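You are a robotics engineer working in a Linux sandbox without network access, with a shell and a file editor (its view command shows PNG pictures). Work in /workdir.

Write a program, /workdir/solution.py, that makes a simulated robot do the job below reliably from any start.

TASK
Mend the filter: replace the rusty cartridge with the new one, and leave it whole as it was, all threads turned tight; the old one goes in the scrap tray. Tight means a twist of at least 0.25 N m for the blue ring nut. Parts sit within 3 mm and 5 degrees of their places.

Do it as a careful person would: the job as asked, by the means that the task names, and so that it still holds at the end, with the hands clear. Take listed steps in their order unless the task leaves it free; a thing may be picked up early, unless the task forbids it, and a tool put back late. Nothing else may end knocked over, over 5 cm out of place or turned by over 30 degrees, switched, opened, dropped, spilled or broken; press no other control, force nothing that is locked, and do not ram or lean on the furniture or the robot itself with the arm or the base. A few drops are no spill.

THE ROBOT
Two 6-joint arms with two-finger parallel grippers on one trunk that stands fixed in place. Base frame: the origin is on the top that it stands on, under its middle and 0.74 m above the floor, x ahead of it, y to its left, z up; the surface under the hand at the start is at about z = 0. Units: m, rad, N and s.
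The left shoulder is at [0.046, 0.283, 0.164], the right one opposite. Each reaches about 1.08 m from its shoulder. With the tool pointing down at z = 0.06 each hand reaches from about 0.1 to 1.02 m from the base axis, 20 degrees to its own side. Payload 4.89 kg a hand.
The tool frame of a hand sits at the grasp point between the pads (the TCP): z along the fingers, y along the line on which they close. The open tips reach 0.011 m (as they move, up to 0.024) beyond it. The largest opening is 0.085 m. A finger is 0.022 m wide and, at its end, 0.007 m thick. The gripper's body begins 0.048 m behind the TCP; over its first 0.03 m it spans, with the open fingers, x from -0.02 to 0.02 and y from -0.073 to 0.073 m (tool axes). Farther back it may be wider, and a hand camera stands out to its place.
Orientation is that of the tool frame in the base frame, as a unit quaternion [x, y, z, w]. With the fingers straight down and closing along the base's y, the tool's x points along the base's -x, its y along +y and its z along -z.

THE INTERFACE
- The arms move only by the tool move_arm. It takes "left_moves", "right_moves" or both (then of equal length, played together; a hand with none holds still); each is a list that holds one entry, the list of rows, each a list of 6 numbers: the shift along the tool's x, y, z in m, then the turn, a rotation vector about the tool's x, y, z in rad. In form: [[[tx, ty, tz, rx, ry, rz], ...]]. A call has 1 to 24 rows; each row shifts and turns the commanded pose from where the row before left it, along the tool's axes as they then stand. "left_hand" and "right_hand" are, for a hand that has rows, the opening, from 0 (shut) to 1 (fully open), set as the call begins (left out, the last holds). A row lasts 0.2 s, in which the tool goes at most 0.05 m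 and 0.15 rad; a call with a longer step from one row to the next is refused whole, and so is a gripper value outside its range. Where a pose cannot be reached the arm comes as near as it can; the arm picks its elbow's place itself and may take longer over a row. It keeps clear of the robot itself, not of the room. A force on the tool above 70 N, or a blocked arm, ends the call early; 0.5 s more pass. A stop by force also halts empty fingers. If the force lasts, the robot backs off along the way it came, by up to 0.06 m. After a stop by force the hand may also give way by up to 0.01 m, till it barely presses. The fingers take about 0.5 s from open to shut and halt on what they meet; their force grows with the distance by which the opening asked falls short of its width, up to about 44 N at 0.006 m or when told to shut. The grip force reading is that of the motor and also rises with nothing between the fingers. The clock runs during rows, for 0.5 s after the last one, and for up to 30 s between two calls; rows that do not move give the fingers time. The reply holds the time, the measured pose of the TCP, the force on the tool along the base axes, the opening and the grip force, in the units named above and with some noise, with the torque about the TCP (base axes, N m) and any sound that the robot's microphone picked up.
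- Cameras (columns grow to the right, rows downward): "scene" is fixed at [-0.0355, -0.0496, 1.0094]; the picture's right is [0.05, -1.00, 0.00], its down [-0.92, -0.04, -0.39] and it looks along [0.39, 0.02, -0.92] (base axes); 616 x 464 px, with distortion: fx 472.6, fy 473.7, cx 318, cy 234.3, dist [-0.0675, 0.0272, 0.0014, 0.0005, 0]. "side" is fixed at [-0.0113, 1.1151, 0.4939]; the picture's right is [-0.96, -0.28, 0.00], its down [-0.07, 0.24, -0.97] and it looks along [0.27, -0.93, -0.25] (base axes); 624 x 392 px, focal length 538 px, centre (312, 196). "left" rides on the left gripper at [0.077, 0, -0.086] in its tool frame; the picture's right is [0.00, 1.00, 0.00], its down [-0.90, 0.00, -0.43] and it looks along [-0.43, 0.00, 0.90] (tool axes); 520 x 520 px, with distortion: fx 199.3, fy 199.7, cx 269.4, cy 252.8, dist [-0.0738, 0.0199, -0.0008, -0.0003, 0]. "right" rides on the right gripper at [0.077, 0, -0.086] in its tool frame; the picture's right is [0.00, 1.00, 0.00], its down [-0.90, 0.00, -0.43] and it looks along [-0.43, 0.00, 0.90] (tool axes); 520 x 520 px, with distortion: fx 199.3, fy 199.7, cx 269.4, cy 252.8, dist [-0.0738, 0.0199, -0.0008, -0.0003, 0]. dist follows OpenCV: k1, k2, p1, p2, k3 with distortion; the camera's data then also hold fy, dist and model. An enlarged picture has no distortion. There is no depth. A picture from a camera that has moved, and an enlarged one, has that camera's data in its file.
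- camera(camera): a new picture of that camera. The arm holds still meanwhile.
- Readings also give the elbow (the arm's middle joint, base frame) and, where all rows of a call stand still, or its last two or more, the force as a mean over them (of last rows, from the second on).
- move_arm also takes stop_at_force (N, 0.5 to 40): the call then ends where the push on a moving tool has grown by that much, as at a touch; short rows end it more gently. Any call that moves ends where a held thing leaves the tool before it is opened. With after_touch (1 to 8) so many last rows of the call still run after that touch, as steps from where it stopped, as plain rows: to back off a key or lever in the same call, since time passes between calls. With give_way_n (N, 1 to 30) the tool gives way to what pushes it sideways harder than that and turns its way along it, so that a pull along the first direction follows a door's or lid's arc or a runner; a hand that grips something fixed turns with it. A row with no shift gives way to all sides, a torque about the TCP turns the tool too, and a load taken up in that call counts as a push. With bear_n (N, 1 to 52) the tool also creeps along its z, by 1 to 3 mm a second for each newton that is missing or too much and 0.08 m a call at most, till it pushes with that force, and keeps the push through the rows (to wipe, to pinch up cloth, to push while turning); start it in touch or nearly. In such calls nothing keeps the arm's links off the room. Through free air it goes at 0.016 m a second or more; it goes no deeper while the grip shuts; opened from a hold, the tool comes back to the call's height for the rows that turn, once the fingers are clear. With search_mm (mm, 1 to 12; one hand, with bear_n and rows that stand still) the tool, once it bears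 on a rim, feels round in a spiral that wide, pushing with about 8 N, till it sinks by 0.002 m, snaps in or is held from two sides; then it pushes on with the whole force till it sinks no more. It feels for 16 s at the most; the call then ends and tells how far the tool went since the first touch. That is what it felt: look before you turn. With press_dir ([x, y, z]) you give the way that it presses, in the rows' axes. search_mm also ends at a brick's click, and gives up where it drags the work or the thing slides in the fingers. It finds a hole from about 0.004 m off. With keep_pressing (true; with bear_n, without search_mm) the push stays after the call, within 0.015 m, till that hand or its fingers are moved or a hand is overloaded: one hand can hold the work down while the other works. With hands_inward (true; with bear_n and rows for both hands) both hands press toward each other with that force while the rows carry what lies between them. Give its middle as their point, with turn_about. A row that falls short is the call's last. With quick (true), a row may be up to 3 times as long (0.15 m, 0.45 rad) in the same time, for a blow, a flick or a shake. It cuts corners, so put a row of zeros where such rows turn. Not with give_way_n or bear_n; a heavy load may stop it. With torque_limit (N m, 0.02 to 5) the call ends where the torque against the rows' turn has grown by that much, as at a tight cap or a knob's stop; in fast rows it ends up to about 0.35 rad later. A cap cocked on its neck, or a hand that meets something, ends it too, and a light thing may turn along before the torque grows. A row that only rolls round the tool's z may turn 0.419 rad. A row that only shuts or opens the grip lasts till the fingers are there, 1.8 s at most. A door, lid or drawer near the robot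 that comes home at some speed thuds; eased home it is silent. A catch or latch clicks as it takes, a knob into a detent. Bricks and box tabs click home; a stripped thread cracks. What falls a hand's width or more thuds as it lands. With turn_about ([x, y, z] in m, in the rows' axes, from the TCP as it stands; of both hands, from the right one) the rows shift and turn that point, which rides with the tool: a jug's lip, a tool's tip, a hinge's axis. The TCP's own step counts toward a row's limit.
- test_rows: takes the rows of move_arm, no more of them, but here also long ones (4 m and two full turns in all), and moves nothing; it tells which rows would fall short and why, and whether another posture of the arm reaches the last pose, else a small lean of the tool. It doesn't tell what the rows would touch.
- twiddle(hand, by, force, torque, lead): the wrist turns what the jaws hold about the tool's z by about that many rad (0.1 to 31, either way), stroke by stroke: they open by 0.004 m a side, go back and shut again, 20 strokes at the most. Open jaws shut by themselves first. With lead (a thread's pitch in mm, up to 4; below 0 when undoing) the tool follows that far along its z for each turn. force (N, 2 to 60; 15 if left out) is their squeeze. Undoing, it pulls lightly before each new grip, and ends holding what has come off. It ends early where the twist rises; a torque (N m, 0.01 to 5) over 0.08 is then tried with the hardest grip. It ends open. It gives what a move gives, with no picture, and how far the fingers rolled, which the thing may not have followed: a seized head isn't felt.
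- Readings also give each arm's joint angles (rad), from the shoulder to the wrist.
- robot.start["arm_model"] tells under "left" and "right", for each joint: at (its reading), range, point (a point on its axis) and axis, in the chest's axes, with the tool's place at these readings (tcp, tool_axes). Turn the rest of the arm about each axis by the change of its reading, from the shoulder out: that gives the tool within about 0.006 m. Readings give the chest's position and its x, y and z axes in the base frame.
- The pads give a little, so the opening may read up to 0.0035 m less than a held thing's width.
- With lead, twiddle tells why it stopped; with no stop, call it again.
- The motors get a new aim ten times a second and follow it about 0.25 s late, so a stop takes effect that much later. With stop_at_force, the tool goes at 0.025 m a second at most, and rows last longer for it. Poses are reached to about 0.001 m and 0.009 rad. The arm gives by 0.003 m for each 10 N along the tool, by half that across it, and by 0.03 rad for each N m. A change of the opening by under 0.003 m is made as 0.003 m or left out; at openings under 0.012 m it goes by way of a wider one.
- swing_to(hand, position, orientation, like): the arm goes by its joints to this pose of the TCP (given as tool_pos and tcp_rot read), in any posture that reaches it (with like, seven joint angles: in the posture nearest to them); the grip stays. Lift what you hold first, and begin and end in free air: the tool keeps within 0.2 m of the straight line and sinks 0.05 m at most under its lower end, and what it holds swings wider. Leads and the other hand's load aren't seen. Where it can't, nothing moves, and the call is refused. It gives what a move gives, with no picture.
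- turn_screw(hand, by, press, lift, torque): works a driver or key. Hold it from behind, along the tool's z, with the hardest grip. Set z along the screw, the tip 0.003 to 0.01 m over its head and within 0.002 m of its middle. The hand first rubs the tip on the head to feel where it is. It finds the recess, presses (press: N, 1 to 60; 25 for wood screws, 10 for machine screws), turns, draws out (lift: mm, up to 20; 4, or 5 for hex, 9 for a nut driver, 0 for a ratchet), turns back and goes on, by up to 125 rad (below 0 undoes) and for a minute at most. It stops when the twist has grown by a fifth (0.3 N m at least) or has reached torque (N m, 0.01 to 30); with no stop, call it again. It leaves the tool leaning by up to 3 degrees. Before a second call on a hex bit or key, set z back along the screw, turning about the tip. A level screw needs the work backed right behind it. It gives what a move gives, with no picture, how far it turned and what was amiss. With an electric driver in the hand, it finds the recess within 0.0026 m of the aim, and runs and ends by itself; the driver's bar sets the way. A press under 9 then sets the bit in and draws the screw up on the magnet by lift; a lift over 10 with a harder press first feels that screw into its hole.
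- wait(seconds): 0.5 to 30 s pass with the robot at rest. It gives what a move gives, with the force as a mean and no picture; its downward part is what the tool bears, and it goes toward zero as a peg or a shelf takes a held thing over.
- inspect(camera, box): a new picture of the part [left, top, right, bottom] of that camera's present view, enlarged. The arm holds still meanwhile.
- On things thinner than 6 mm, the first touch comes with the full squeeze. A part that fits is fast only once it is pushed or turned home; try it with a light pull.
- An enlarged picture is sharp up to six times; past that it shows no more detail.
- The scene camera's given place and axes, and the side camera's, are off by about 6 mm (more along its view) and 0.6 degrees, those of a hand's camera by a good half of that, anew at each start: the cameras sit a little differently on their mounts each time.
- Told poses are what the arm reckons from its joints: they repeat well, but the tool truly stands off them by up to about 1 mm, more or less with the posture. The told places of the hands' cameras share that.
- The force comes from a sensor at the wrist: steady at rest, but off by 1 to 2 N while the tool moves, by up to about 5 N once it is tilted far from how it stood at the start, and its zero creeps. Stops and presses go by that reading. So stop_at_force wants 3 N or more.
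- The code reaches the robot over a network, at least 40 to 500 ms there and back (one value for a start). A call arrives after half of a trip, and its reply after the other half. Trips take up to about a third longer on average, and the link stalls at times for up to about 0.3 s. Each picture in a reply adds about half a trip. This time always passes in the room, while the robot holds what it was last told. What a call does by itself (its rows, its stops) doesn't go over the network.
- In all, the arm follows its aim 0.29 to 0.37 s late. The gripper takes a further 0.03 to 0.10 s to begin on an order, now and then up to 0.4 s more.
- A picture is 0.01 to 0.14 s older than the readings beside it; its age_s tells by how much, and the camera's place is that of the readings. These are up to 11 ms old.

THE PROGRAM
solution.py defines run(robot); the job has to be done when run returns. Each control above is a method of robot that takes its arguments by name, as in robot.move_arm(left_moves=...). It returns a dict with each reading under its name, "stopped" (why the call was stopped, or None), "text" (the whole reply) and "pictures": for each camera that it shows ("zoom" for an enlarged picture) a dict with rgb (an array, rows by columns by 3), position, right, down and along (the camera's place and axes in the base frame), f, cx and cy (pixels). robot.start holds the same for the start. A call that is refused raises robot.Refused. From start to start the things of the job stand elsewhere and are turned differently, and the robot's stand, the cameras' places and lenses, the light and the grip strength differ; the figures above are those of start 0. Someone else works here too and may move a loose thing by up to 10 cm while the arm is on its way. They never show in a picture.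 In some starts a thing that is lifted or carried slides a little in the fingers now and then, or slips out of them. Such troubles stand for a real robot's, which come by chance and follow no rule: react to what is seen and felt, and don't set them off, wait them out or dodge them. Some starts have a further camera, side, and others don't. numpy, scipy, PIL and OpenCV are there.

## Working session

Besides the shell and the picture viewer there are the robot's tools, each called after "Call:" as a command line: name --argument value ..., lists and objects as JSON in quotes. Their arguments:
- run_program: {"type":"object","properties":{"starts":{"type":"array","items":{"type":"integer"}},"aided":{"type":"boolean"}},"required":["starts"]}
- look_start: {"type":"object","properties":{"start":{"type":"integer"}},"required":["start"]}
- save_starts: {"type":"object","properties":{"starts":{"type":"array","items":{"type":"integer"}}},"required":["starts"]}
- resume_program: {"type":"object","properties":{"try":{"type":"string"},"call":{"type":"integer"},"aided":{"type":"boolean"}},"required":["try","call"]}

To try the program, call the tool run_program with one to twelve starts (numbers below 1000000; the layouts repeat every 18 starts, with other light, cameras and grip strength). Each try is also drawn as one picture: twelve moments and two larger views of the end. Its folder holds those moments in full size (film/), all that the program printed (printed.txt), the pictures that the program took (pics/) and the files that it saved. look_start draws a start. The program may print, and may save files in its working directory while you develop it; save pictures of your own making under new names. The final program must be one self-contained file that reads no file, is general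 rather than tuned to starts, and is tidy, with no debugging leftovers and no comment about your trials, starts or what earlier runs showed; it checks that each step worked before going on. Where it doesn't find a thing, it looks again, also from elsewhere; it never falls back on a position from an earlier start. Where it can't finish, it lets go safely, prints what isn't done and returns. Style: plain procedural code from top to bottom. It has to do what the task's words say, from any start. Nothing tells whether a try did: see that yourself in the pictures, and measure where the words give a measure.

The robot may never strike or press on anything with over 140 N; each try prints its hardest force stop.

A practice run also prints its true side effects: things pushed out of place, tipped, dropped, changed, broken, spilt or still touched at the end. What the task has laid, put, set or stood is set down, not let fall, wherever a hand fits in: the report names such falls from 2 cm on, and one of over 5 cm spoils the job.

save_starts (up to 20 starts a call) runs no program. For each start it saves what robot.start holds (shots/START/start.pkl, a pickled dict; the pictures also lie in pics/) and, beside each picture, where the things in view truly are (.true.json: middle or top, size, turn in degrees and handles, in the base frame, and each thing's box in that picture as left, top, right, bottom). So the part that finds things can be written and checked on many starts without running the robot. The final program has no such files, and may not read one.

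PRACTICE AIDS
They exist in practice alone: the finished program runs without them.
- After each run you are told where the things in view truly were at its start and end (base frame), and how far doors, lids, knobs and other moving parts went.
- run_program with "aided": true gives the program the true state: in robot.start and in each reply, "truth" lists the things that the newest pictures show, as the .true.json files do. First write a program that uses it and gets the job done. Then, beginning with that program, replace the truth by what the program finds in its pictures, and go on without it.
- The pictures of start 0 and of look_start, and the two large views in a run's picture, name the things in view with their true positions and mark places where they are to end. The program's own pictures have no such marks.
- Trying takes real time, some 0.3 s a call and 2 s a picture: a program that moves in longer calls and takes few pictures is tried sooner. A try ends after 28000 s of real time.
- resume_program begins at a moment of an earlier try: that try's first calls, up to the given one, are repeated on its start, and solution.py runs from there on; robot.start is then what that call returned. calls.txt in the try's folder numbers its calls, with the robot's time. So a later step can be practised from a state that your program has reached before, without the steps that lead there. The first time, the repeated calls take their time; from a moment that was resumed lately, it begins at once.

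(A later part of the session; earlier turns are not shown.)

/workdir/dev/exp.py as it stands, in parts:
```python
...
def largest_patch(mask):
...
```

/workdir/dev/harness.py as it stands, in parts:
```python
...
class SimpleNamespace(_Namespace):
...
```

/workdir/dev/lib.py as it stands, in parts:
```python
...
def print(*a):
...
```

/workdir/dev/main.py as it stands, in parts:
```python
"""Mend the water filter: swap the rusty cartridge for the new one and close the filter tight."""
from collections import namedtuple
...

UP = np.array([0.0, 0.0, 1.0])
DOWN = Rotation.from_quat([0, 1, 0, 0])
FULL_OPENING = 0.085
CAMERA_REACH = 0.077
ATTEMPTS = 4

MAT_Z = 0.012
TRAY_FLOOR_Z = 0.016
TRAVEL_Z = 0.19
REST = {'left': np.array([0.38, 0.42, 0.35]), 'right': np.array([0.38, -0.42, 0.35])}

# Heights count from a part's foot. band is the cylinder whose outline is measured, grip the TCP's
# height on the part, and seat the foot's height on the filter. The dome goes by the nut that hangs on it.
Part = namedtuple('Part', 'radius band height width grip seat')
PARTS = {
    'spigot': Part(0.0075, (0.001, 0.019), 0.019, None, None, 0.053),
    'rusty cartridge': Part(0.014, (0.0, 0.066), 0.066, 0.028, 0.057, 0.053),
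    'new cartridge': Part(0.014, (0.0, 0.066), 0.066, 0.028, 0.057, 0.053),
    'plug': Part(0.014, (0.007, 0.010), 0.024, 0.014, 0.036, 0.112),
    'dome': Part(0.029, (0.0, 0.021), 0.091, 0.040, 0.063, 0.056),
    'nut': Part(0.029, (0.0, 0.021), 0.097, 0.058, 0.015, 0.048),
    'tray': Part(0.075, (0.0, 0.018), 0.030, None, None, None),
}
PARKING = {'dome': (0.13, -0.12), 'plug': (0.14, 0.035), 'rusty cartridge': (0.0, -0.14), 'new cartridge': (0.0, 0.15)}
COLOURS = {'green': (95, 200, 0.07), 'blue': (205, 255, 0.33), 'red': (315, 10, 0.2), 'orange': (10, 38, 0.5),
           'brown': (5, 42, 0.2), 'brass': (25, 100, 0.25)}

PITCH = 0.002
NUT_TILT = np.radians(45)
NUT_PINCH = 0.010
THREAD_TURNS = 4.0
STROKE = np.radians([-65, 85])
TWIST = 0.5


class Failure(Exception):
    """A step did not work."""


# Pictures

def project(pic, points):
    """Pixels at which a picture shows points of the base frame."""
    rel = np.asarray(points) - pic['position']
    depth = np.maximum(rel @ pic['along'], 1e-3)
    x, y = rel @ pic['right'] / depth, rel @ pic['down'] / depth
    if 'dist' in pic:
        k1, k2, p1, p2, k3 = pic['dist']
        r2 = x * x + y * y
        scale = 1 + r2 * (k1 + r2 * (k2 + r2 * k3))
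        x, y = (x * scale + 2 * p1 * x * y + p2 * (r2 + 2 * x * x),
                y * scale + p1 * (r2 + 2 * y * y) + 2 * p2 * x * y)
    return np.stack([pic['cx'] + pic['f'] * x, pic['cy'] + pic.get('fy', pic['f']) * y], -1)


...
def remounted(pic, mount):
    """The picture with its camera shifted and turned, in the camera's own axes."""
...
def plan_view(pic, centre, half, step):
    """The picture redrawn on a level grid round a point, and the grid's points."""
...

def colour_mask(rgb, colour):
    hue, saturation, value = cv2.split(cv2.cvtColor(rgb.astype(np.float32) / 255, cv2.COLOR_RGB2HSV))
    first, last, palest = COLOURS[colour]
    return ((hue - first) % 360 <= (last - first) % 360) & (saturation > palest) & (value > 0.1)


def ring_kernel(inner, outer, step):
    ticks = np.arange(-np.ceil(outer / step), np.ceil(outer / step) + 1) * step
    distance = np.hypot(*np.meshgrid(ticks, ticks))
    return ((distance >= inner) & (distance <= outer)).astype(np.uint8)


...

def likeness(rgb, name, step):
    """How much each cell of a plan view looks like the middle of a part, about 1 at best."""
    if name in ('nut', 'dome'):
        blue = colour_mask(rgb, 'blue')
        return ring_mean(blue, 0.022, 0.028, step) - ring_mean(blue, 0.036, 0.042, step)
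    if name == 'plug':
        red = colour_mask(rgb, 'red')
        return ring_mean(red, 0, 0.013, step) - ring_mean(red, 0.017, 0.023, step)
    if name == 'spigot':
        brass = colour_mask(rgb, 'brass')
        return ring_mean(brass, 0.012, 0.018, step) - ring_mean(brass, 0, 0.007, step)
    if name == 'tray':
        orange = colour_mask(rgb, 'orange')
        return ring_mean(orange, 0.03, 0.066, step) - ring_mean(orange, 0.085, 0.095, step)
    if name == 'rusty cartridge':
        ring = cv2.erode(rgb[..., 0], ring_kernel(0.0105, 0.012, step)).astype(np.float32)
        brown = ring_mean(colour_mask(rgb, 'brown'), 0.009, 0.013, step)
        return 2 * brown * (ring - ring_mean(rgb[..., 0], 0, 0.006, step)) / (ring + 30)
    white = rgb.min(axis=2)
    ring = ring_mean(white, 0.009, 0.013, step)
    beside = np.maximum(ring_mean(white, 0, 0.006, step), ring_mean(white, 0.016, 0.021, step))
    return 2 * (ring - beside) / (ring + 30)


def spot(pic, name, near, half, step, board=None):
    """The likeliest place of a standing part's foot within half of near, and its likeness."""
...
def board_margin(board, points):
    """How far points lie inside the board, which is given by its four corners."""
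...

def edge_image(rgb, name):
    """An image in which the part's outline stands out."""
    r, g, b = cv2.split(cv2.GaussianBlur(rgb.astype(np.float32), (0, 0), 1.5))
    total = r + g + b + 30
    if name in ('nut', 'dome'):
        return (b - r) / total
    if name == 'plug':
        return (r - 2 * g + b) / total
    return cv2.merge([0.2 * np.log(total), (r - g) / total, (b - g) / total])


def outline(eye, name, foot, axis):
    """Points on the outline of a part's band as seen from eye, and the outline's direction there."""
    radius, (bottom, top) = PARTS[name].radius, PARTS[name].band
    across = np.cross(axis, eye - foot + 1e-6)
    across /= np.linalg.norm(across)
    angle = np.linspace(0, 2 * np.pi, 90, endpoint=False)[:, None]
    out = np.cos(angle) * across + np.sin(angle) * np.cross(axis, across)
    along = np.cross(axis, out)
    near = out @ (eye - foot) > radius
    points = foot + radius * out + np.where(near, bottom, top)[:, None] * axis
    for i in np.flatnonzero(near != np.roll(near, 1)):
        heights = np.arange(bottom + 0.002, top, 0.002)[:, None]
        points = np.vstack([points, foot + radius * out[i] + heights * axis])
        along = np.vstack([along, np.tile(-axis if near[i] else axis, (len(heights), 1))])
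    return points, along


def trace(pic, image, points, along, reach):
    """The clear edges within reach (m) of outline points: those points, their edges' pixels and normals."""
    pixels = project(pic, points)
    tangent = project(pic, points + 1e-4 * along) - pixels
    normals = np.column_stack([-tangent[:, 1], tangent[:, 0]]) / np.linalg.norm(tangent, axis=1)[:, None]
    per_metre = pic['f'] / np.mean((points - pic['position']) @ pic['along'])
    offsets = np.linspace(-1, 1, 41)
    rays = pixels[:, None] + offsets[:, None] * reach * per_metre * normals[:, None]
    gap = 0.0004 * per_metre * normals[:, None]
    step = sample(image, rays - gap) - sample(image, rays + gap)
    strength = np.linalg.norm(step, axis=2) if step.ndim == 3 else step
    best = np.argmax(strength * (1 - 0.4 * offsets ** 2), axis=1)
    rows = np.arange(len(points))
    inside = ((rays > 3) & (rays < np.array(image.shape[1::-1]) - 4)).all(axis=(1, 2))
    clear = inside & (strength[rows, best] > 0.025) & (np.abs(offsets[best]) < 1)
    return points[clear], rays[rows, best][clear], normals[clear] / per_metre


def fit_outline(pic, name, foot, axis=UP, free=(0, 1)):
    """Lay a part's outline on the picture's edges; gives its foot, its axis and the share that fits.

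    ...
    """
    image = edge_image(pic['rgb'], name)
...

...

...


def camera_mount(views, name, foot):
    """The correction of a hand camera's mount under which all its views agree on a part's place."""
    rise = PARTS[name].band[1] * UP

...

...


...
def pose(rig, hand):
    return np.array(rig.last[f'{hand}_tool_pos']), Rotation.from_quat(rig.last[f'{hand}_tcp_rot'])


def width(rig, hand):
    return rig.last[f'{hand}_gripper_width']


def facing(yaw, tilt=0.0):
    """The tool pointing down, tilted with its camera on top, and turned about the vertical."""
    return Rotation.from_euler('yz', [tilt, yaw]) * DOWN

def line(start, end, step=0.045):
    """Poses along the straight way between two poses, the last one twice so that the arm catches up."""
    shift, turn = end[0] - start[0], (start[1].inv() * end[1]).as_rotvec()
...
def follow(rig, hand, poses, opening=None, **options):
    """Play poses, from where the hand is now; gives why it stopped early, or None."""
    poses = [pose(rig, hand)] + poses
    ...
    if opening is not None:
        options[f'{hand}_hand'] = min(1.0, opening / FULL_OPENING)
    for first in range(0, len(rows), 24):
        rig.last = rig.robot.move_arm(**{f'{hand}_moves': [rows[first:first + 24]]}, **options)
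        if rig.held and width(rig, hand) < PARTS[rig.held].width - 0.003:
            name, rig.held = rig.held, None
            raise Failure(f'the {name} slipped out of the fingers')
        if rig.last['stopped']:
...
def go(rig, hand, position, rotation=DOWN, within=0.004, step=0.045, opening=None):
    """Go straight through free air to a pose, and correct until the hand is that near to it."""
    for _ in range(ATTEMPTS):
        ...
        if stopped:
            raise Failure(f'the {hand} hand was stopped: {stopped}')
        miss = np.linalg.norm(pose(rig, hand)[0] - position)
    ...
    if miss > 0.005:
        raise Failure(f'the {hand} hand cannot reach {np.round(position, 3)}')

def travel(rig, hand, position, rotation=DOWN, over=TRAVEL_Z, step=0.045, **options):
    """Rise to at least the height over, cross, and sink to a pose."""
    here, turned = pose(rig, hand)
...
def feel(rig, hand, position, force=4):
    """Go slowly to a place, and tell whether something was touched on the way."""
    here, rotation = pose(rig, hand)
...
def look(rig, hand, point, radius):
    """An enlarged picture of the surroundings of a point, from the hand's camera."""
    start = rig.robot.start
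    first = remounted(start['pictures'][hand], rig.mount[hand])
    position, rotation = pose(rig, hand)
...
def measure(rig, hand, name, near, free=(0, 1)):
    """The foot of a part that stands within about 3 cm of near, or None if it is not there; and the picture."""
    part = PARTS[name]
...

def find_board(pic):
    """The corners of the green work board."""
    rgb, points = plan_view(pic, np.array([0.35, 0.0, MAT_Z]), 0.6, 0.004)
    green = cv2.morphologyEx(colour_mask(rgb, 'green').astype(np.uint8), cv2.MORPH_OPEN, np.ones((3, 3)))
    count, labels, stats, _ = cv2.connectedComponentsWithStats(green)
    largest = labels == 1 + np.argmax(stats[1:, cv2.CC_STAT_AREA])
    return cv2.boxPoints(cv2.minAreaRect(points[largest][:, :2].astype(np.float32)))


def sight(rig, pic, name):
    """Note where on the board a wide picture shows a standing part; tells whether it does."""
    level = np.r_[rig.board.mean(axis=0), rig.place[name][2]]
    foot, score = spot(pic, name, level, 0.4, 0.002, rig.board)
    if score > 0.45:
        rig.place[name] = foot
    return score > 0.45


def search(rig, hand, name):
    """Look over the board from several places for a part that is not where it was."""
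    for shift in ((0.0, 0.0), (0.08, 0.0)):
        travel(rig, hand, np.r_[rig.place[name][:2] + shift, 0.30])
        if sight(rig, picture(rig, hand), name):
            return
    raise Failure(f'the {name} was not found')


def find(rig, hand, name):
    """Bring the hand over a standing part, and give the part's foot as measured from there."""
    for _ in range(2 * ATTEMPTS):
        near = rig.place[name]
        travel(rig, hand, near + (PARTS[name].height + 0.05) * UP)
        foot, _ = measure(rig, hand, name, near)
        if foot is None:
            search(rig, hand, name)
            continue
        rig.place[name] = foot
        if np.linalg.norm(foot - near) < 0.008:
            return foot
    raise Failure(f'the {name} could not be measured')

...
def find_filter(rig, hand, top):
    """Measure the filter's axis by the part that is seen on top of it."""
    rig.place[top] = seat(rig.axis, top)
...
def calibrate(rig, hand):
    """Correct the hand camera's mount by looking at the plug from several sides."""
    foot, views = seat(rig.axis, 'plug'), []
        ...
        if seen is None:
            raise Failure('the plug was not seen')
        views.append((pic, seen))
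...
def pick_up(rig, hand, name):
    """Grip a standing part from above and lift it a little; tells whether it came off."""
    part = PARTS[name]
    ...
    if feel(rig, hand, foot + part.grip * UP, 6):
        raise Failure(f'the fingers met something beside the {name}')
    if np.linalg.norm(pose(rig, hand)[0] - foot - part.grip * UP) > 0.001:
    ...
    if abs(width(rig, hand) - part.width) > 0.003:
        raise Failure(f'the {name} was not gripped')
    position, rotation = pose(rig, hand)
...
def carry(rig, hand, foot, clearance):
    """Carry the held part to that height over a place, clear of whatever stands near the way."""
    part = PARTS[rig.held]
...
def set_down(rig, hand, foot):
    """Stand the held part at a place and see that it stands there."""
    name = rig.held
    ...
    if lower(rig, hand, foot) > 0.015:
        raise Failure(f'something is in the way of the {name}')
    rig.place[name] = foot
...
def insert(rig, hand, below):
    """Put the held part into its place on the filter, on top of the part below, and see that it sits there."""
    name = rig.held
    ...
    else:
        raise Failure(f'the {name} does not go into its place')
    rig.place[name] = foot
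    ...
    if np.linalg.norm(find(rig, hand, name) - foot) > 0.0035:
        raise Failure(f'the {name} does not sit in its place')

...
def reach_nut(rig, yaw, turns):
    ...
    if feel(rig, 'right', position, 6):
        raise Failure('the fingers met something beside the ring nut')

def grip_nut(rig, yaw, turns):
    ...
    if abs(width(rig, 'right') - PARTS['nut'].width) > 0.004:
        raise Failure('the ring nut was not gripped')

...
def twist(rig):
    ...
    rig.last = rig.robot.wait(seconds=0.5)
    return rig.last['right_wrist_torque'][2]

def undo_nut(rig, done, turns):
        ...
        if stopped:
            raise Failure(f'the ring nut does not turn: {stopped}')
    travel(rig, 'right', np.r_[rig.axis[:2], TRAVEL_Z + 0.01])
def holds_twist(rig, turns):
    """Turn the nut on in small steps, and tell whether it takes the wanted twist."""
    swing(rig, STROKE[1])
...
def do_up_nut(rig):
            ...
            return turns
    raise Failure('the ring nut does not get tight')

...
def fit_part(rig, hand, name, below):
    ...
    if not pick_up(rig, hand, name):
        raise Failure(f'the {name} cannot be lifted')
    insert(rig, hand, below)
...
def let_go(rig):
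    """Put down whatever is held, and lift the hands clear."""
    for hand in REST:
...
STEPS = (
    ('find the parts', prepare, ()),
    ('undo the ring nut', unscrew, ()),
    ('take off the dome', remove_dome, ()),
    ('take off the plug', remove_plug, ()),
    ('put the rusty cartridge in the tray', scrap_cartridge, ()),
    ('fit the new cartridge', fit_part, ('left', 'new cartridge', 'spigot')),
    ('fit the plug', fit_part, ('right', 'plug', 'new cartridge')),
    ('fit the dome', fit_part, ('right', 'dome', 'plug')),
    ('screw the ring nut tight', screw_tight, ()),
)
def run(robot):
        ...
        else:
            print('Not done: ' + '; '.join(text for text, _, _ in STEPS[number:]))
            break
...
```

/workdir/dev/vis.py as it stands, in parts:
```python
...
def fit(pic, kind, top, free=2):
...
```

```bash
cd /workdir/dev; python - <<'E'
s=open('main_v1.py').read()
head=s[:s.index('# Moves')]
def rep(a,b):
    global head
    assert head.count(a)==1,a
    head=head.replace(a,b)
rep(head[head.index('UP = np.array'):head.index('class Failure')],'''UP = np.array([0.0, 0.0, 1.0])
DOWN = Rotation.from_quat([0, 1, 0, 0])
FULL_OPENING = 0.085
CAMERA_REACH = 0.077
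ATTEMPTS = 5

MAT_Z = 0.012
TRAY_FLOOR_Z = 0.016
TRAVEL_Z = 0.19
HIGH_Z = 0.25
SIDE = {'left': 1, 'right': -1}
REST = {hand: np.array([0.38, 0.42 * side, 0.35]) for hand, side in SIDE.items()}
OVERVIEW = np.array([0.42, 0.0, 0.38])

# Heights count from a part's foot. band is the cylinder whose outline is measured, grip the TCP's
# height on the part, and seat the foot's height on the filter. The dome goes by the nut that hangs on it.
Part = namedtuple('Part', 'radius band height width grip seat')
PARTS = {
    'spigot': Part(0.0075, (0.001, 0.019), 0.019, None, None, 0.053),
    'rusty cartridge': Part(0.014, (0.0, 0.066), 0.066, 0.028, 0.057, 0.053),
    'new cartridge': Part(0.014, (0.0, 0.066), 0.066, 0.028, 0.057, 0.053),
    'plug': Part(0.014, (0.007, 0.010), 0.024, 0.014, 0.036, 0.112),
    'dome': Part(0.029, (0.0, 0.021), 0.091, 0.040, 0.063, 0.056),
    'nut': Part(0.029, (0.0, 0.021), 0.097, 0.058, 0.015, 0.048),
    'tray': Part(0.075, (0.0, 0.018), 0.030, None, None, None),
}

# For a part that has fallen: the circles (radius, height) round its coloured body, the least half
# thickness of that body in a picture, and the height and the width at which the fingers take it.
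Shape = namedtuple('Shape', 'rims core pinch width')
SHAPES = {
    'rusty cartridge': Shape(((0.0135, 0.004), (0.0135, 0.062)), 0.007, 0.045, 0.028),
    'new cartridge': Shape(((0.014, 0.0), (0.014, 0.066)), 0.007, 0.045, 0.028),
    'plug': Shape(((0.008, 0.0), (0.014, 0.007), (0.014, 0.010), (0.007, 0.024)), 0.003, 0.0085, 0.028),
    'dome': Shape(((0.029, 0.0), (0.029, 0.021)), 0.002, 0.077, 0.040),
}

# Places on the mat, from the filter's axis: where parts wait, and where a hand has room to lie level.
PARKING = {'dome': (0.13, -0.12), 'plug': (0.14, 0.035), 'rusty cartridge': (0.0, -0.14), 'new cartridge': (0.0, 0.15)}
RIGHTING = {'left': (0.12, 0.24), 'right': (0.14, -0.26)}

# First and last hue, and least saturation.
COLOURS = {'green': (95, 200, 0.07), 'blue': (205, 255, 0.33), 'red': (315, 10, 0.2), 'orange': (10, 38, 0.5),
           'brown': (5, 42, 0.2), 'brass': (25, 100, 0.25)}
# Least and greatest logarithm of red by green, blue by green, and green, each against the mat's.
TINTS = {
    'rusty cartridge': ((0.62, -0.44, -3), (0.9, -0.15, 0)),
    'new cartridge': ((0.11, -0.08, -0.6), (0.35, 0.13, 3)),
    'plug': ((0.85, -0.15, -3), (3, 3, 3)),
    'dome': ((-3, 0.45, -3), (0.3, 3, 3)),
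    'clear plastic': ((-3, 0.07, -3), (0.3, 3, 3)),
}

PITCH = 0.002
THREAD_TURNS = 4.0
NUT_TILT = np.radians(45)
NUT_PINCH = 0.010
STROKE = np.radians([-65, 85])
TWIST = 0.5


''')
rep('''def ring_kernel(inner, outer, step):''','''def tint(rgb):
    """Each pixel's colour against the mat's, in the terms of TINTS, which the light hardly changes."""
    green = colour_mask(rgb, 'green')
    mat = np.median(rgb[green], axis=0) if green.any() else 255
    r, g, b = np.moveaxis(np.log((cv2.GaussianBlur(rgb, (0, 0), 0.7) + 1.0) / mat), 2, 0)
    return np.dstack([r - g, b - g, g])


def ring_kernel(inner, outer, step):''')
rep('''def likeness(rgb, name, step):''','''def largest_patch(mask, core, step):
    """The largest patch of a plan view's mask that is at least twice core thick."""
    mask = cv2.morphologyEx(mask.astype(np.uint8), cv2.MORPH_CLOSE, ring_kernel(0, 0.002, step))
    thick = cv2.morphologyEx(mask, cv2.MORPH_OPEN, ring_kernel(0, core, step))
    count, labels, stats, _ = cv2.connectedComponentsWithStats(thick)
    if count > 1:
        thick[labels != 1 + np.argmax(stats[1:, cv2.CC_STAT_AREA])] = 0
    return cv2.dilate(thick, ring_kernel(0, 0.003, step)) & mask > 0


def likeness(rgb, name, step):''')
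rep('''def edge_image(rgb, name):''','''def find_board(pic):
    """The corners of the green work board, or None if the picture does not show it whole."""
    rgb, points = plan_view(pic, np.array([0.35, 0.0, MAT_Z]), 0.6, 0.004)
    green = points[largest_patch(colour_mask(rgb, 'green'), 0.006, 0.004)]
    if len(green) == 0:
        return None
    box = cv2.minAreaRect(green[:, :2].astype(np.float32))
    return cv2.boxPoints(box) if np.allclose(sorted(box[1]), (0.32, 0.70), rtol=0.2) else None


def patch(pic, board, colour, core, near, half, step):
    """The points, level with near and within half of it, at which a picture shows a thing of that tint."""
    rgb, points = plan_view(pic, near, half, step)
    least, greatest = TINTS[colour]
    tints = tint(rgb)
    mask = ((tints > least) & (tints < greatest)).all(axis=2) & (board_margin(board, points) > 0)
    return points[largest_patch(mask, core, step)]


def fit_patches(views, name, near):
    """The foot and the axis with which a part, resting on the mat if it can, fills its patches in all views."""
    angles = np.linspace(0, 2 * np.pi, 32, endpoint=False)
    compass = np.array([np.cos(angles), np.sin(angles)])
    middle = np.mean([height for _, height in SHAPES[name].rims])
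    rims = np.vstack([np.c_[radius * compass.T, np.full(32, height - middle)] for radius, height in SHAPES[name].rims])
    extents = [(project(pic, seen) @ compass).max(axis=0) for pic, seen in views]

    def misses(unknown):
        points = unknown[:3] + Rotation.from_rotvec(np.r_[unknown[3:], 0]).apply(rims)
        errors = [[4 * (points[:, 2].min() - MAT_Z)]]
        for (pic, _), extent in zip(views, extents):
            distance = (near - pic['position']) @ pic['along']
            errors.append(((project(pic, points) @ compass).max(axis=0) - extent) * distance / pic['f'])
        return np.concatenate(errors)

    fits = [least_squares(misses, np.r_[near, lean * way], loss='soft_l1', f_scale=0.001, x_scale='jac', max_nfev=60)
            for lean in (0.4, 1.6, 2.7) for way in compass.T[::4]]
    best = min(fits, key=lambda fit: fit.cost).x
    axis = Rotation.from_rotvec(np.r_[best[3:], 0]).apply(UP)
    return best[:3] - middle * axis, axis


def edge_image(rgb, name):''')
rep(head[head.index('def outline('):head.index('def trace(')],'''def outline(eye, name, foot):
    """Points on the outline of a standing part's band as seen from eye, and the outline's direction there."""
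    radius, (bottom, top) = PARTS[name].radius, PARTS[name].band
    angles = np.linspace(0, 2 * np.pi, 90, endpoint=False)
    out = np.column_stack([np.cos(angles), np.sin(angles), np.zeros(90)])
    along = np.cross(UP, out)
    near = out @ (eye - foot) > radius
    points = foot + radius * out + np.where(near, bottom, top)[:, None] * UP
    for i in np.flatnonzero(near != np.roll(near, 1)):
        heights = np.arange(bottom + 0.002, top, 0.002)[:, None]
        points = np.vstack([points, foot + radius * out[i] + heights * UP])
        along = np.vstack([along, np.tile(-UP if near[i] else UP, (len(heights), 1))])
    return points, along


''')
rep(head[head.index('def fit_outline('):head.index('def camera_mount(')],'''def fit_outline(pic, name, foot, free):
    """Shift a standing part along its first free axes onto the picture's edges; gives its foot and the share that fits."""
    image = edge_image(pic['rgb'], name)
    ways = np.eye(3)[:free]
    for reach in (0.003, 0.0015, 0.001):
        points, along = outline(pic['position'], name, foot)
        seen, edges, normals = trace(pic, image, points, along, reach)
        if len(seen) < 12:
            return foot, 0.0

        def misses(shift):
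            return ((project(pic, seen + shift @ ways) - edges) * normals).sum(axis=1)

        best = least_squares(misses, np.zeros(free), loss='cauchy', f_scale=0.0004, x_scale='jac')
        foot = foot + best.x @ ways
    return foot, np.sum(np.abs(best.fun) < 0.0007) / len(points)


''')
rep('''    """The correction of a hand camera's mount under which all its views agree on a part's place."""''',
'''    """The correction of a hand camera's mount under which its views agree on a part's place.

    Gives the correction, that place, and the misfit that is left, in units of the expected error.
    """''')
rep('''def colour_mask(rgb, colour):
''','''def colour_mask(rgb, colour):
    """The pixels that have one of COLOURS."""
''')
rep('''def ring_kernel(inner, outer, step):
''','''def ring_kernel(inner, outer, step):
    """A ring between two radii, in cells of a plan view."""
''')
open('head.py','w').write(head)
E
cat > tail.py <<'E'
# Moves

def pose(rig, hand):
    """The TCP's position and rotation."""
    return np.array(rig.last[f'{hand}_tool_pos']), Rotation.from_quat(rig.last[f'{hand}_tcp_rot'])


def width(rig, hand):
    """The opening between the pads."""
    return rig.last[f'{hand}_gripper_width']


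def apart(one, other):
    """The level distance between two points."""
    return np.linalg.norm(one[:2] - other[:2])


def facing(yaw, tilt=0.0):
    """The tool pointing down, tilted with its camera on top, and turned about the vertical."""
    return Rotation.from_euler('yz', [tilt, yaw]) * DOWN


def line(start, end, step):
    """Poses along the straight way between two poses, the last one twice so that the arm catches up."""
    shift, turn = end[0] - start[0], (start[1].inv() * end[1]).as_rotvec()
    count = int(np.ceil(max(np.linalg.norm(shift) / step, np.linalg.norm(turn) / 0.14, 1)))
    shares = np.arange(1, count + 1) / count
    return [(start[0] + shift * s, start[1] * Rotation.from_rotvec(turn * s)) for s in shares] + [end]


def follow(rig, hand, poses, opening=None, **options):
    """Play poses, from where the hand is now; gives why it stopped early, or None."""
    poses = [pose(rig, hand)] + poses
    rows = [np.r_[r0.inv().apply(p1 - p0), (r0.inv() * r1).as_rotvec()].tolist()
            for (p0, r0), (p1, r1) in zip(poses, poses[1:])]
    if opening is not None:
        options[f'{hand}_hand'] = min(1.0, opening / FULL_OPENING)
    for first in range(0, len(rows), 24):
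        rig.last = rig.robot.move_arm(**{f'{hand}_moves': [rows[first:first + 24]]}, **options)
        if rig.held and width(rig, hand) < rig.held_width - 0.003:
            name, rig.held = rig.held, None
            raise Failure(f'the {name} slipped out of the fingers')
        if rig.last['stopped']:
            return rig.last['stopped']
    return None


def stay(rig, hand, rows, opening=None, **options):
    """Keep the pose for some rows, while the fingers move or the tool presses."""
    follow(rig, hand, [pose(rig, hand)] * rows, opening, **options)


def go(rig, hand, position, rotation=DOWN, within=0.004, step=0.045, opening=None):
    """Go straight through free air to a pose, and correct until the hand is that near to it."""
    for _ in range(4):
        stopped = follow(rig, hand, line(pose(rig, hand), (position, rotation), step), opening)
        if stopped:
            raise Failure(f'the {hand} hand was stopped: {stopped}')
        miss = np.linalg.norm(pose(rig, hand)[0] - position)
        if miss < within:
            return
    if miss > 0.005:
        raise Failure(f'the {hand} hand cannot reach {np.round(position, 3)}')


def travel(rig, hand, position, rotation=DOWN, over=TRAVEL_Z, step=0.045, **options):
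    """Rise to at least the height over, cross, and sink to a pose."""
    here, turned = pose(rig, hand)
    if apart(here, position) > 0.015 or (turned.inv() * rotation).magnitude() > 0.1:
        height = max(here[2], position[2], over)
        if height > here[2] + 0.005:
            go(rig, hand, np.r_[here[:2], height], turned, 0.01, step)
        if (turned.inv() * rotation).magnitude() > 1.7:
            unwind(rig, hand)
        if height > position[2] + 0.005:
            go(rig, hand, np.r_[position[:2], height], rotation, 0.01, step)
    go(rig, hand, position, rotation, step=step, **options)


def yaw_of(rig, hand):
    """The hand's turn about the vertical, counted the way that the wrist has gone."""
    closing = pose(rig, hand)[1].apply([0, 1, 0])
    return within_roll(rig, hand, np.arctan2(-closing[0], closing[1]), np.pi)


def within_roll(rig, hand, yaw, limit):
    """A yaw, or the nearest one to it, that lies within limit of the middle of the wrist's range."""
    middle = -SIDE[hand] * rig.last[f'{hand}_joint angles'][0]
    return middle + np.clip((yaw - middle + np.pi) % (2 * np.pi) - np.pi, -limit, limit)


def unwind(rig, hand):
    """Turn the hand back to pointing straight down, the way that it came."""
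    position, yaw = pose(rig, hand)[0], yaw_of(rig, hand)
    for share in (0.5, 0.0):
        go(rig, hand, position, facing(share * yaw), 0.01)


def feel(rig, hand, position, force=4):
    """Go slowly to a place, and tell whether something was touched on the way."""
    here, rotation = pose(rig, hand)
    return bool(follow(rig, hand, line((here, rotation), (position, rotation), 0.004), stop_at_force=force))


def resting(rig, hand):
    """Whether the hand is at its place beside the board."""
    return np.linalg.norm(pose(rig, hand)[0] - REST[hand]) < 0.03


def make_room(rig, working=None):
    """Take the hands, but for the working one, to their places beside the board."""
    for hand in SIDE:
        if hand != working and not resting(rig, hand):
            travel(rig, hand, REST[hand], within=0.02)


# Looking

def look(rig, hand, point, radius):
    """An enlarged picture of the surroundings of a point, from the hand's camera."""
    start = rig.robot.start
    first = remounted(start['pictures'][hand], rig.mount[hand])
    position, rotation = pose(rig, hand)
    back = Rotation.from_quat(start[f'{hand}_tcp_rot']) * rotation.inv()
    point = back.apply(point - position) + start[f'{hand}_tool_pos']
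    middle = project(first, point)
    half = radius * first['f'] / ((point - first['position']) @ first['along'])
    box = np.clip(np.r_[middle - half, middle + half], 0, np.tile(first['rgb'].shape[1::-1], 2))
    reply = rig.robot.inspect(camera=hand, box=[int(edge) for edge in box])
    return remounted(reply['pictures']['zoom'], rig.mount[hand])


def picture(rig, camera):
    """A wide picture from where the camera is."""
    return remounted(rig.robot.camera(camera=camera)['pictures'][camera], rig.mount[camera])


def overview(rig, camera, position=OVERVIEW):
    """A wide picture with no other hand in the way; a hand's camera is first taken to a position."""
    make_room(rig, camera)
    if camera in SIDE:
        travel(rig, camera, position, within=0.02, opening=FULL_OPENING)
    return picture(rig, camera)


def lookouts(hand, near):
    """Cameras and positions from which to look for a thing that was last near a point."""
    return (hand, np.r_[near[0] + 0.04, near[1], 0.30]), (hand, OVERVIEW), ('scene', None)


def sight(rig, pic, name):
    """Note where on the board a wide picture shows a standing part; tells whether it does."""
    level = np.r_[rig.board.mean(axis=0), rig.place[name][2]]
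    foot, score = spot(pic, name, level, 0.4, 0.002, rig.board)
    if score > 0.45:
        rig.place[name] = foot
    return score > 0.45


def search(rig, hand, name):
    """Look over the board for a standing part, from one place after another."""
    for camera, position in lookouts(hand, rig.place[name]):
        if sight(rig, overview(rig, camera, position), name):
            return
    raise Failure(f'the {name} was not found')


def measure(rig, hand, name, near, free=2):
    """The foot of a part that stands within about 3 cm of near, or None if it is not there; and the picture."""
    part = PARTS[name]
    pic = look(rig, hand, near + part.band[1] * UP, part.radius + 0.035)
    foot, score = spot(pic, name, near, 0.03, 0.001)
    foot, share = fit_outline(pic, name, foot, free)
    return (foot if score > 0.4 and share > 0.55 else None), pic


def find(rig, hand, name):
    """Bring the hand over a standing part, and give the part's foot as measured from there."""
    for _ in range(ATTEMPTS):
        near = rig.place[name]
        travel(rig, hand, near + (PARTS[name].height + 0.05) * UP)
        foot, _ = measure(rig, hand, name, near)
        if foot is None:
            search(rig, hand, name)
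            continue
        rig.place[name] = foot
        if apart(foot, near) < 0.008:
            return foot
    raise Failure(f'the {name} could not be measured')


def seat(rig, name):
    """Where a part's foot belongs on the filter."""
    return np.r_[rig.axis[:2], PARTS[name].seat]


def find_filter(rig, hand, top):
    """Measure the filter's axis by the part that is seen on top of it."""
    rig.place[top] = seat(rig, top)
    rig.axis = find(rig, hand, top)


def survey(rig):
    """Find the board and the things on it, with one camera after another."""
    for camera in ('scene', 'right', 'left'):
        pic = overview(rig, camera)
        rig.board = find_board(pic)
        rig.place = {'nut': PARTS['nut'].seat * UP, 'new cartridge': MAT_Z * UP, 'tray': MAT_Z * UP}
        if rig.board is not None and all(sight(rig, pic, name) for name in list(rig.place)):
            rig.axis = rig.place.pop('nut')
            return
    raise Failure('the filter, the new cartridge and the tray were not all found')


def calibrate(rig, hand):
    """Correct the hand camera's mount by looking at the plug from several sides."""
    make_room(rig, hand)
    foot, views = seat(rig, 'plug'), []
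    rig.mount[hand] = np.zeros(6)
    for yaw, lead, height in ((0, CAMERA_REACH, 0.20), (-90, 0, 0.185), (0, 0, 0.185), (90, 0, 0.185), (0, 0, 0.24)):
        rotation = facing(np.radians(yaw))
        travel(rig, hand, np.r_[foot[:2], height] - rotation.apply([lead, 0, 0]), rotation, over=0.0)
        stay(rig, hand, 1)
        seen, pic = measure(rig, hand, 'plug', foot, free=3)
        if seen is None:
            raise Failure('the plug was not seen')
        views.append((pic, seen))
        foot = np.r_[views[0][1][:2], foot[2]]
    rig.mount[hand], rig.axis, misfit = camera_mount(views, 'plug', foot)
    if misfit > 4:
        raise Failure(f'the views of the {hand} camera do not agree')


# Handling parts

def free_spot(rig, name, wish):
    """The place on the board nearest to a wish, given from the filter's axis, where the hand has room."""
    ticks = np.arange(-0.15, 0.151, 0.005)
    shifts = np.stack(np.meshgrid(ticks, ticks), -1).reshape(-1, 2)
    spots = rig.axis[:2] + wish + shifts
    lack = np.maximum(0.06 - board_margin(rig.board, spots), 0) + np.maximum(0.14 - np.hypot(*(wish + shifts).T), 0)
    for other, foot in rig.place.items():
        if other != name:
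            lack += np.maximum(PARTS[other].radius + 0.085 - np.linalg.norm(spots - foot[:2], axis=1), 0)
    return np.r_[spots[np.argmin(np.linalg.norm(shifts, axis=1) + 20 * lack)], MAT_Z]


def grip(rig, hand, name, across):
    """Shut the fingers on a part that is so wide, firmly but short of the hardest grip."""
    stay(rig, hand, 4, across - 0.006)
    if abs(width(rig, hand) - across) > 0.003:
        raise Failure(f'the {name} was not gripped')
    rig.held, rig.held_width = name, across


def release(rig, hand):
    """Open the fingers and draw the hand back."""
    rig.held = None
    position, rotation = pose(rig, hand)
    stay(rig, hand, 3, rig.held_width + 0.02)
    go(rig, hand, position - rotation.apply([0, 0, 0.06]), rotation, step=0.02)


def pick_up(rig, hand, name):
    """Grip a standing part from above and lift it a little; tells whether it came off."""
    part = PARTS[name]
    foot = find(rig, hand, name)
    go(rig, hand, foot + (part.height + 0.035) * UP, within=0.001, opening=part.width + 0.025)
    if feel(rig, hand, foot + part.grip * UP, 6):
        raise Failure(f'the fingers met something beside the {name}')
    if np.linalg.norm(pose(rig, hand)[0] - foot - part.grip * UP) > 0.001:
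        go(rig, hand, foot + part.grip * UP, within=0.001)
    grip(rig, hand, name, part.width)
    position, rotation = pose(rig, hand)
    rig.grasp = DOWN.apply(rotation.inv().apply(position - foot) * (1, 0, 1))
    if feel(rig, hand, position + 0.015 * UP, 6):
        feel(rig, hand, position)
        release(rig, hand)
        return False
    return True


def carry(rig, hand, foot, clearance):
    """Carry the held part to that height over a place, clear of whatever stands near the way."""
    way = np.linspace(pose(rig, hand)[0][:2], foot[:2], 30)
    tops = [place[2] + PARTS[name].height + 0.025 for name, place in rig.place.items()
            if name != rig.held and np.linalg.norm(way - place[:2], axis=1).min() < PARTS[name].radius + 0.06]
    height = max(tops + [foot[2] + clearance]) + rig.grasp[2]
    travel(rig, hand, foot + clearance * UP + rig.grasp, over=height, step=0.025, within=0.0008)


def short_of(rig, hand, foot):
    """How far the held part's foot is above a place."""
    return (pose(rig, hand)[0] - rig.grasp - foot)[2]


def lower(rig, hand, foot):
    """Lower the held part toward a place until it touches."""
    if not feel(rig, hand, pose(rig, hand)[0] - (short_of(rig, hand, foot) + 0.008) * UP):
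        raise Failure(f'there is nothing under the {rig.held}')


def set_down(rig, hand, foot, clearance):
    """Stand the held part at a place and see that it stands there."""
    name = rig.held
    carry(rig, hand, foot, clearance)
    lower(rig, hand, foot)
    if short_of(rig, hand, foot) > 0.02:
        raise Failure(f'something is in the way of the {name}')
    rig.place[name] = foot
    release(rig, hand)
    find(rig, hand, name)


def insert(rig, hand, below):
    """Put the held part into its place on the filter, on top of the part below, and see that it sits there."""
    name = rig.held
    foot = seat(rig, name)
    carry(rig, hand, foot, PARTS[below].seat + PARTS[below].height - foot[2] + 0.025)
    for _ in range(3):
        lower(rig, hand, foot)
        if short_of(rig, hand, foot) > 0.002:
            stay(rig, hand, 4, bear_n=8, search_mm=4)
        if short_of(rig, hand, foot) <= 0.002:
            break
    else:
        raise Failure(f'the {name} does not go into its place')
    rig.place[name] = foot
    release(rig, hand)
    if apart(find(rig, hand, name), foot) > 0.0035:
        raise Failure(f'the {name} does not sit in its place')


def put_down(rig, hand, foot, rotation):
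    """Lay the held part down at a place by touch, however it is held."""
    rig.place[rig.held] = foot
    travel(rig, hand, foot + 0.12 * UP, rotation, over=HIGH_Z, step=0.025)
    feel(rig, hand, foot + 0.01 * UP)
    release(rig, hand)


def in_tray(rig, point):
    """Whether a cartridge's middle at that point is down in the tray."""
    return apart(point, rig.place['tray']) < 0.05 and point[2] < 0.056


# Parts that have fallen

def locate(rig, hand, name):
    """The foot and the axis of a part that stands or lies anywhere on the board."""
    core, level = SHAPES[name].core, np.r_[rig.board.mean(axis=0), MAT_Z + 0.015]
    for camera, position in lookouts(hand, pose(rig, hand)[0]):
        seen = patch(overview(rig, camera, position), rig.board, name, core, level, 0.4, 0.002)
        if len(seen) > 50:
            break
    else:
        raise Failure(f'the {name} was not found')
    near, views = seen.mean(axis=0), []
    for shift in ((0.0, -0.07), (-0.06, 0.0), (0.0, 0.07)):
        travel(rig, hand, np.r_[near[:2] + shift + (CAMERA_REACH, 0), HIGH_Z], over=HIGH_Z)
        pic = look(rig, hand, near, 0.12)
        seen = patch(pic, rig.board, name, core, near, 0.12, 0.001)
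        if len(seen):
            views.append((pic, seen))
    if len(views) < 2:
        raise Failure(f'the {name} could not be measured')
    foot, axis = fit_patches(views, name, near)
    if name == 'plug':
        return foot, axis
    middle = foot + PARTS[name].band[1] / 2 * axis
    if abs(axis[2]) > 0.85:
        return middle - PARTS[name].band[1] / 2 * UP, UP
    if name == 'dome':
        return lying_dome(rig, pic, middle, axis)
    axis = axis * np.copysign(1, (middle - rig.axis)[:2] @ axis[:2])
    return middle - PARTS[name].height / 2 * axis, axis


def lying_dome(rig, pic, middle, axis):
    """The foot and the axis of the dome that lies in the nut, which has that middle and axis.

    The dome's top rests on the mat. It is the end that stands out farther, or that the nut leans toward.
    """
    level = np.r_[axis[:2], 0] / np.linalg.norm(axis[:2])
    seen = patch(pic, rig.board, 'clear plastic', 0.008, middle, 0.11, 0.001)
    reach = np.append((seen - middle) @ level, 0)
    if np.ptp(reach) < 0.07:
        raise Failure('the dome is not in the ring nut')
    if reach.max() + reach.min() < 0.06 * axis[2]:
        level, reach = -level, -reach
    top = np.r_[middle[:2], MAT_Z + 0.021] + reach.max() * level
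    axis = np.cos(0.15) * level - np.sin(0.15) * UP
    return top - PARTS['dome'].height * axis, axis


def stand_up(rig, hand, name, foot, axis):
    """Take a part as it lies, turn it toward upright by up to a right angle, and put it where there is room.

    The rusty cartridge goes into the tray as it is.
    """
    shape = SHAPES[name]
    heading = axis if abs(axis[2]) < 0.95 else foot - rig.axis
    yaw = within_roll(rig, hand, np.arctan2(-heading[1], -heading[0]), 2.75)
    turn = 0.0 if name == 'rusty cartridge' or axis[2] > 0.95 else np.arccos(max(axis[2], 0))
    tilt = min(np.radians(70) - turn, 0.0)
    rotation = facing(yaw, tilt)
    position = foot + shape.pinch * axis - rotation.apply([0, 0, 0.015])
    position[2] = max(position[2], MAT_Z + 0.027)
    travel(rig, hand, np.r_[position[:2], HIGH_Z], facing(yaw / 2), over=HIGH_Z, opening=shape.width + 0.018)
    go(rig, hand, np.r_[position[:2], HIGH_Z], rotation)
    go(rig, hand, np.r_[position[:2], max(position[2] + 0.06, 0.14)], rotation, within=0.001)
    if feel(rig, hand, position):
        go(rig, hand, pose(rig, hand)[0] + 0.002 * UP, rotation)
    grip(rig, hand, name, shape.width)
    go(rig, hand, np.r_[position[:2], HIGH_Z], rotation, step=0.025)
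    unwind(rig, hand)
    if name == 'rusty cartridge':
        put_down(rig, hand, rig.place['tray'], DOWN)
    else:
        put_down(rig, hand, free_spot(rig, name, RIGHTING[hand]), facing(1.4 * SIDE[hand], tilt + turn))


def recover(rig, hand, name):
    """Find a part again, and see to it that it stands where it can be picked up, or is in the tray."""
    for _ in range(ATTEMPTS):
        foot, axis = locate(rig, hand, name)
        middle = foot + PARTS[name].height / 2 * axis
        if name == 'rusty cartridge' and in_tray(rig, middle):
            rig.place[name] = np.r_[middle[:2], TRAY_FLOOR_Z]
            return
        if abs(axis[2]) > 0.9 and apart(middle, rig.axis) < 0.006 and abs(foot[2] - PARTS[name].seat) < 0.006:
            rig.place[name] = seat(rig, name)
            return
        if axis[2] > 0.9 and apart(middle, rig.axis) > 0.125 and foot[2] < MAT_Z + 0.008:
            rig.place[name] = np.r_[middle[:2], MAT_Z]
            return
        stand_up(rig, hand, name, foot, axis)
    raise Failure(f'the {name} could not be stood up')


# The ring nut

def nut_rise(turns):
    """How high the nut is over its seat when it is undone by so many turns."""
    return PITCH * np.clip(turns, 0, THREAD_TURNS)


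def nut_pose(rig, yaw):
    """The hand's pose for gripping the nut, tilted so that its body clears the dome."""
    rotation = facing(yaw, NUT_TILT)
    height = PARTS['nut'].grip + nut_rise(rig.undone)
    return seat(rig, 'nut') + height * UP - rotation.apply([0, 0, NUT_PINCH]), rotation


def swing(rig, yaw, rise=0.0, step=0.14, **options):
    """Swing the right hand about the filter's axis to a yaw; gives why it stopped early, or None."""
    position, rotation = pose(rig, 'right')
    angle = yaw - yaw_of(rig, 'right')
    count = int(abs(angle) / step) + 1
    poses = []
    for share in np.arange(1, count + 1) / count:
        turn = Rotation.from_rotvec(angle * share * UP)
        poses.append((rig.axis + turn.apply(position - rig.axis) + rise * share * UP, turn * rotation))
    return follow(rig, 'right', poses + poses[-1:], **options)


def reach_nut(rig, yaw):
    """Bring the open fingers down on both sides of the nut."""
    find_filter(rig, 'right', 'plug')
    position, rotation = nut_pose(rig, yaw)
    go(rig, 'right', np.r_[position[:2], TRAVEL_Z], rotation, within=0.003, opening=0.075)
    go(rig, 'right', position + 0.02 * UP, rotation, step=0.025, within=0.002)
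    if feel(rig, 'right', position, 6):
        raise Failure('the fingers met something beside the ring nut')


def grip_nut(rig, yaw):
    """Swing the open fingers round to a yaw and shut them on the nut."""
    if abs(yaw - yaw_of(rig, 'right')) > 0.1:
        swing(rig, yaw)
    go(rig, 'right', *nut_pose(rig, yaw), within=0.001, step=0.02)
    stay(rig, 'right', 3, 0.0)
    if abs(width(rig, 'right') - PARTS['nut'].width) > 0.004:
        raise Failure('the ring nut was not gripped')


def turn_nut(rig, yaw, **options):
    """Turn the gripped nut along its thread to a yaw of the hand; gives why it stopped early, or None."""
    before = yaw_of(rig, 'right')
    turns = (yaw - before) / (2 * np.pi)
    press = 0.0012 * min(turns, 0)
    stopped = swing(rig, yaw, nut_rise(rig.undone + turns) - nut_rise(rig.undone) + press, **options)
    rig.undone += (yaw_of(rig, 'right') - before) / (2 * np.pi)
    return stopped


def open_at_nut(rig):
    """Open the fingers just clear of the nut."""
    stay(rig, 'right', 2, 0.075)


def leave_nut(rig):
    """Lift the open hand over the filter."""
    travel(rig, 'right', np.r_[rig.axis[:2], TRAVEL_Z + 0.01])


def twist(rig):
    """The torque that the right hand feels about the vertical, with the sensor's offset in it."""
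    rig.last = rig.robot.wait(seconds=0.5)
    return rig.last['right_wrist_torque'][2]


def undo_nut(rig, turns):
    """Turn the nut back until it is undone by so many turns."""
    reach_nut(rig, STROKE[0])
    while rig.undone < turns:
        grip_nut(rig, STROKE[0])
        stopped = turn_nut(rig, STROKE[1])
        open_at_nut(rig)
        if stopped:
            raise Failure(f'the ring nut does not turn: {stopped}')
    leave_nut(rig)
    rig.undone = THREAD_TURNS


def holds_twist(rig):
    """Turn the nut on in small steps, and tell whether it takes the wanted twist."""
    swing(rig, STROKE[1])
    slack = twist(rig)
    grip_nut(rig, STROKE[1])
    for _ in range(12):
        turn_nut(rig, yaw_of(rig, 'right') - 0.03)
        taken = twist(rig)
        if taken - slack > TWIST:
            break
    open_at_nut(rig)
    return taken - twist(rig) > 0.8 * TWIST


def do_up_nut(rig):
    """Screw the nut on until it is tight. Each stroke goes in thirds, since the sensor's offset wanders over it."""
    reach_nut(rig, STROKE[1])
    for _ in range(16):
        grip_nut(rig, STROKE[1])
        for yaw in np.linspace(STROKE[1], STROKE[0], 4)[1:]:
            stopped = turn_nut(rig, yaw, step=0.06, torque_limit=0.4)
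            if stopped:
                break
        open_at_nut(rig)
        if stopped and holds_twist(rig):
            leave_nut(rig)
            return
    raise Failure('the ring nut does not get tight')


# The job

def prepare(rig, hand, name):
    """Find the things, and calibrate both hand cameras, last that of the hand which begins."""
    survey(rig)
    for camera in sorted(SIDE, key=hand.__eq__):
        calibrate(rig, camera)
    for part in ('rusty cartridge', 'plug', 'dome'):
        rig.place[part] = seat(rig, part)


def unscrew(rig, hand, name):
    """Undo the nut off its thread."""
    undo_nut(rig, THREAD_TURNS + 0.1)


def take_off(rig, hand, name):
    """Lift a part off the filter and stand it on the mat."""
    pic = overview(rig, hand, np.r_[rig.axis[:2] + (0.04, 0), HIGH_Z])
    for other in ('tray', 'new cartridge'):
        sight(rig, pic, other)
    if not pick_up(rig, hand, name):
        if name == 'dome':
            undo_nut(rig, THREAD_TURNS + 0.8)
        raise Failure(f'the {name} does not come off')
    set_down(rig, hand, free_spot(rig, name, PARKING[name]), 0.025)


def scrap(rig, hand, name):
    """Stand a cartridge in the tray, and see that it is there."""
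    if not in_tray(rig, rig.place[name]):
        search(rig, hand, 'tray')
        if not pick_up(rig, hand, name):
            raise Failure(f'the {name} does not come off')
        carry(rig, hand, rig.place['tray'], 0.075)
        sight(rig, picture(rig, hand), 'tray')
        set_down(rig, hand, np.r_[rig.place['tray'][:2], TRAY_FLOOR_Z], 0.05)
    search(rig, hand, 'tray')
    if not in_tray(rig, rig.place[name]):
        raise Failure(f'the {name} is not in the tray')


def fit_part(rig, hand, name):
    """Put a part into its place on the filter."""
    below = {'new cartridge': 'spigot', 'plug': 'new cartridge', 'dome': 'plug'}[name]
    make_room(rig, hand)
    if apart(rig.place[name], rig.axis) > 0.03:
        find_filter(rig, hand, below)
    if not pick_up(rig, hand, name):
        raise Failure(f'the {name} cannot be lifted')
    insert(rig, hand, below)


def screw_tight(rig, hand, name):
    """Do the nut up, and see that it has gone all the way down."""
    do_up_nut(rig)
    if rig.undone > 1.2:
        undo_nut(rig, THREAD_TURNS + 0.1)
        fit_part(rig, hand, 'dome')
        raise Failure('the ring nut jammed on its thread')
    find_filter(rig, hand, 'plug')
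    foot, _ = measure(rig, hand, 'nut', seat(rig, 'nut'))
    if foot is None or apart(foot, rig.axis) > 0.003:
        raise Failure('the ring nut does not sit in its place')


def let_go(rig):
    """Put down whatever is held, and lift the hands clear."""
    for hand in SIDE:
        if resting(rig, hand):
            continue
        if rig.held:
            put_down(rig, hand, free_spot(rig, rig.held, PARKING[rig.held]), pose(rig, hand)[1])
        stay(rig, hand, 2, width(rig, hand) + 0.015)
        position, rotation = pose(rig, hand)
        go(rig, hand, np.r_[position[:2], max(position[2], HIGH_Z)], rotation, step=0.025)


def stand_back(rig, hand, name):
    """Take both hands away from the work."""
    make_room(rig)


def attempt(rig, step, hand, name):
    """Do a step; after a failure, let go, find its part again and start over. Tells whether it got done."""
    for number in range(ATTEMPTS):
        try:
            if number > 0:
                let_go(rig)
                if name in SHAPES:
                    recover(rig, hand, name)
            step(rig, hand, name)
            return True
        except (Failure, rig.robot.Refused) as error:
            print(f'Trouble: {error}')
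    return False


STEPS = (
    ('find the parts', prepare, 'right', None),
    ('undo the ring nut', unscrew, 'right', 'nut'),
    ('take off the dome', take_off, 'right', 'dome'),
    ('take off the plug', take_off, 'right', 'plug'),
    ('put the rusty cartridge in the tray', scrap, 'right', 'rusty cartridge'),
    ('fit the new cartridge', fit_part, 'left', 'new cartridge'),
    ('fit the plug', fit_part, 'right', 'plug'),
    ('fit the dome', fit_part, 'right', 'dome'),
    ('screw the ring nut tight', screw_tight, 'right', 'nut'),
)


def run(robot):
    rig = SimpleNamespace(robot=robot, last=robot.start, mount={camera: np.zeros(6) for camera in ('scene', *SIDE)},
                          board=None, axis=None, place={}, undone=0.0, held=None, held_width=None, grasp=None)
    for number, (_, step, hand, name) in enumerate(STEPS):
        if not attempt(rig, step, hand, name):
            print('Not done: ' + '; '.join(text for text, *_ in STEPS[number:]))
            attempt(rig, lambda *_: let_go(rig), None, None)
            break
    attempt(rig, stand_back, None, None)
E
cat head.py tail.py > main.py; rm head.py tail.py; python -c "import main"; wc main.py; awk 'length>120' main.py
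```

```text
  991  5474 41994 main.py
    """Shift a standing part along its first free axes onto the picture's edges; gives its foot and the share that fits."""
```

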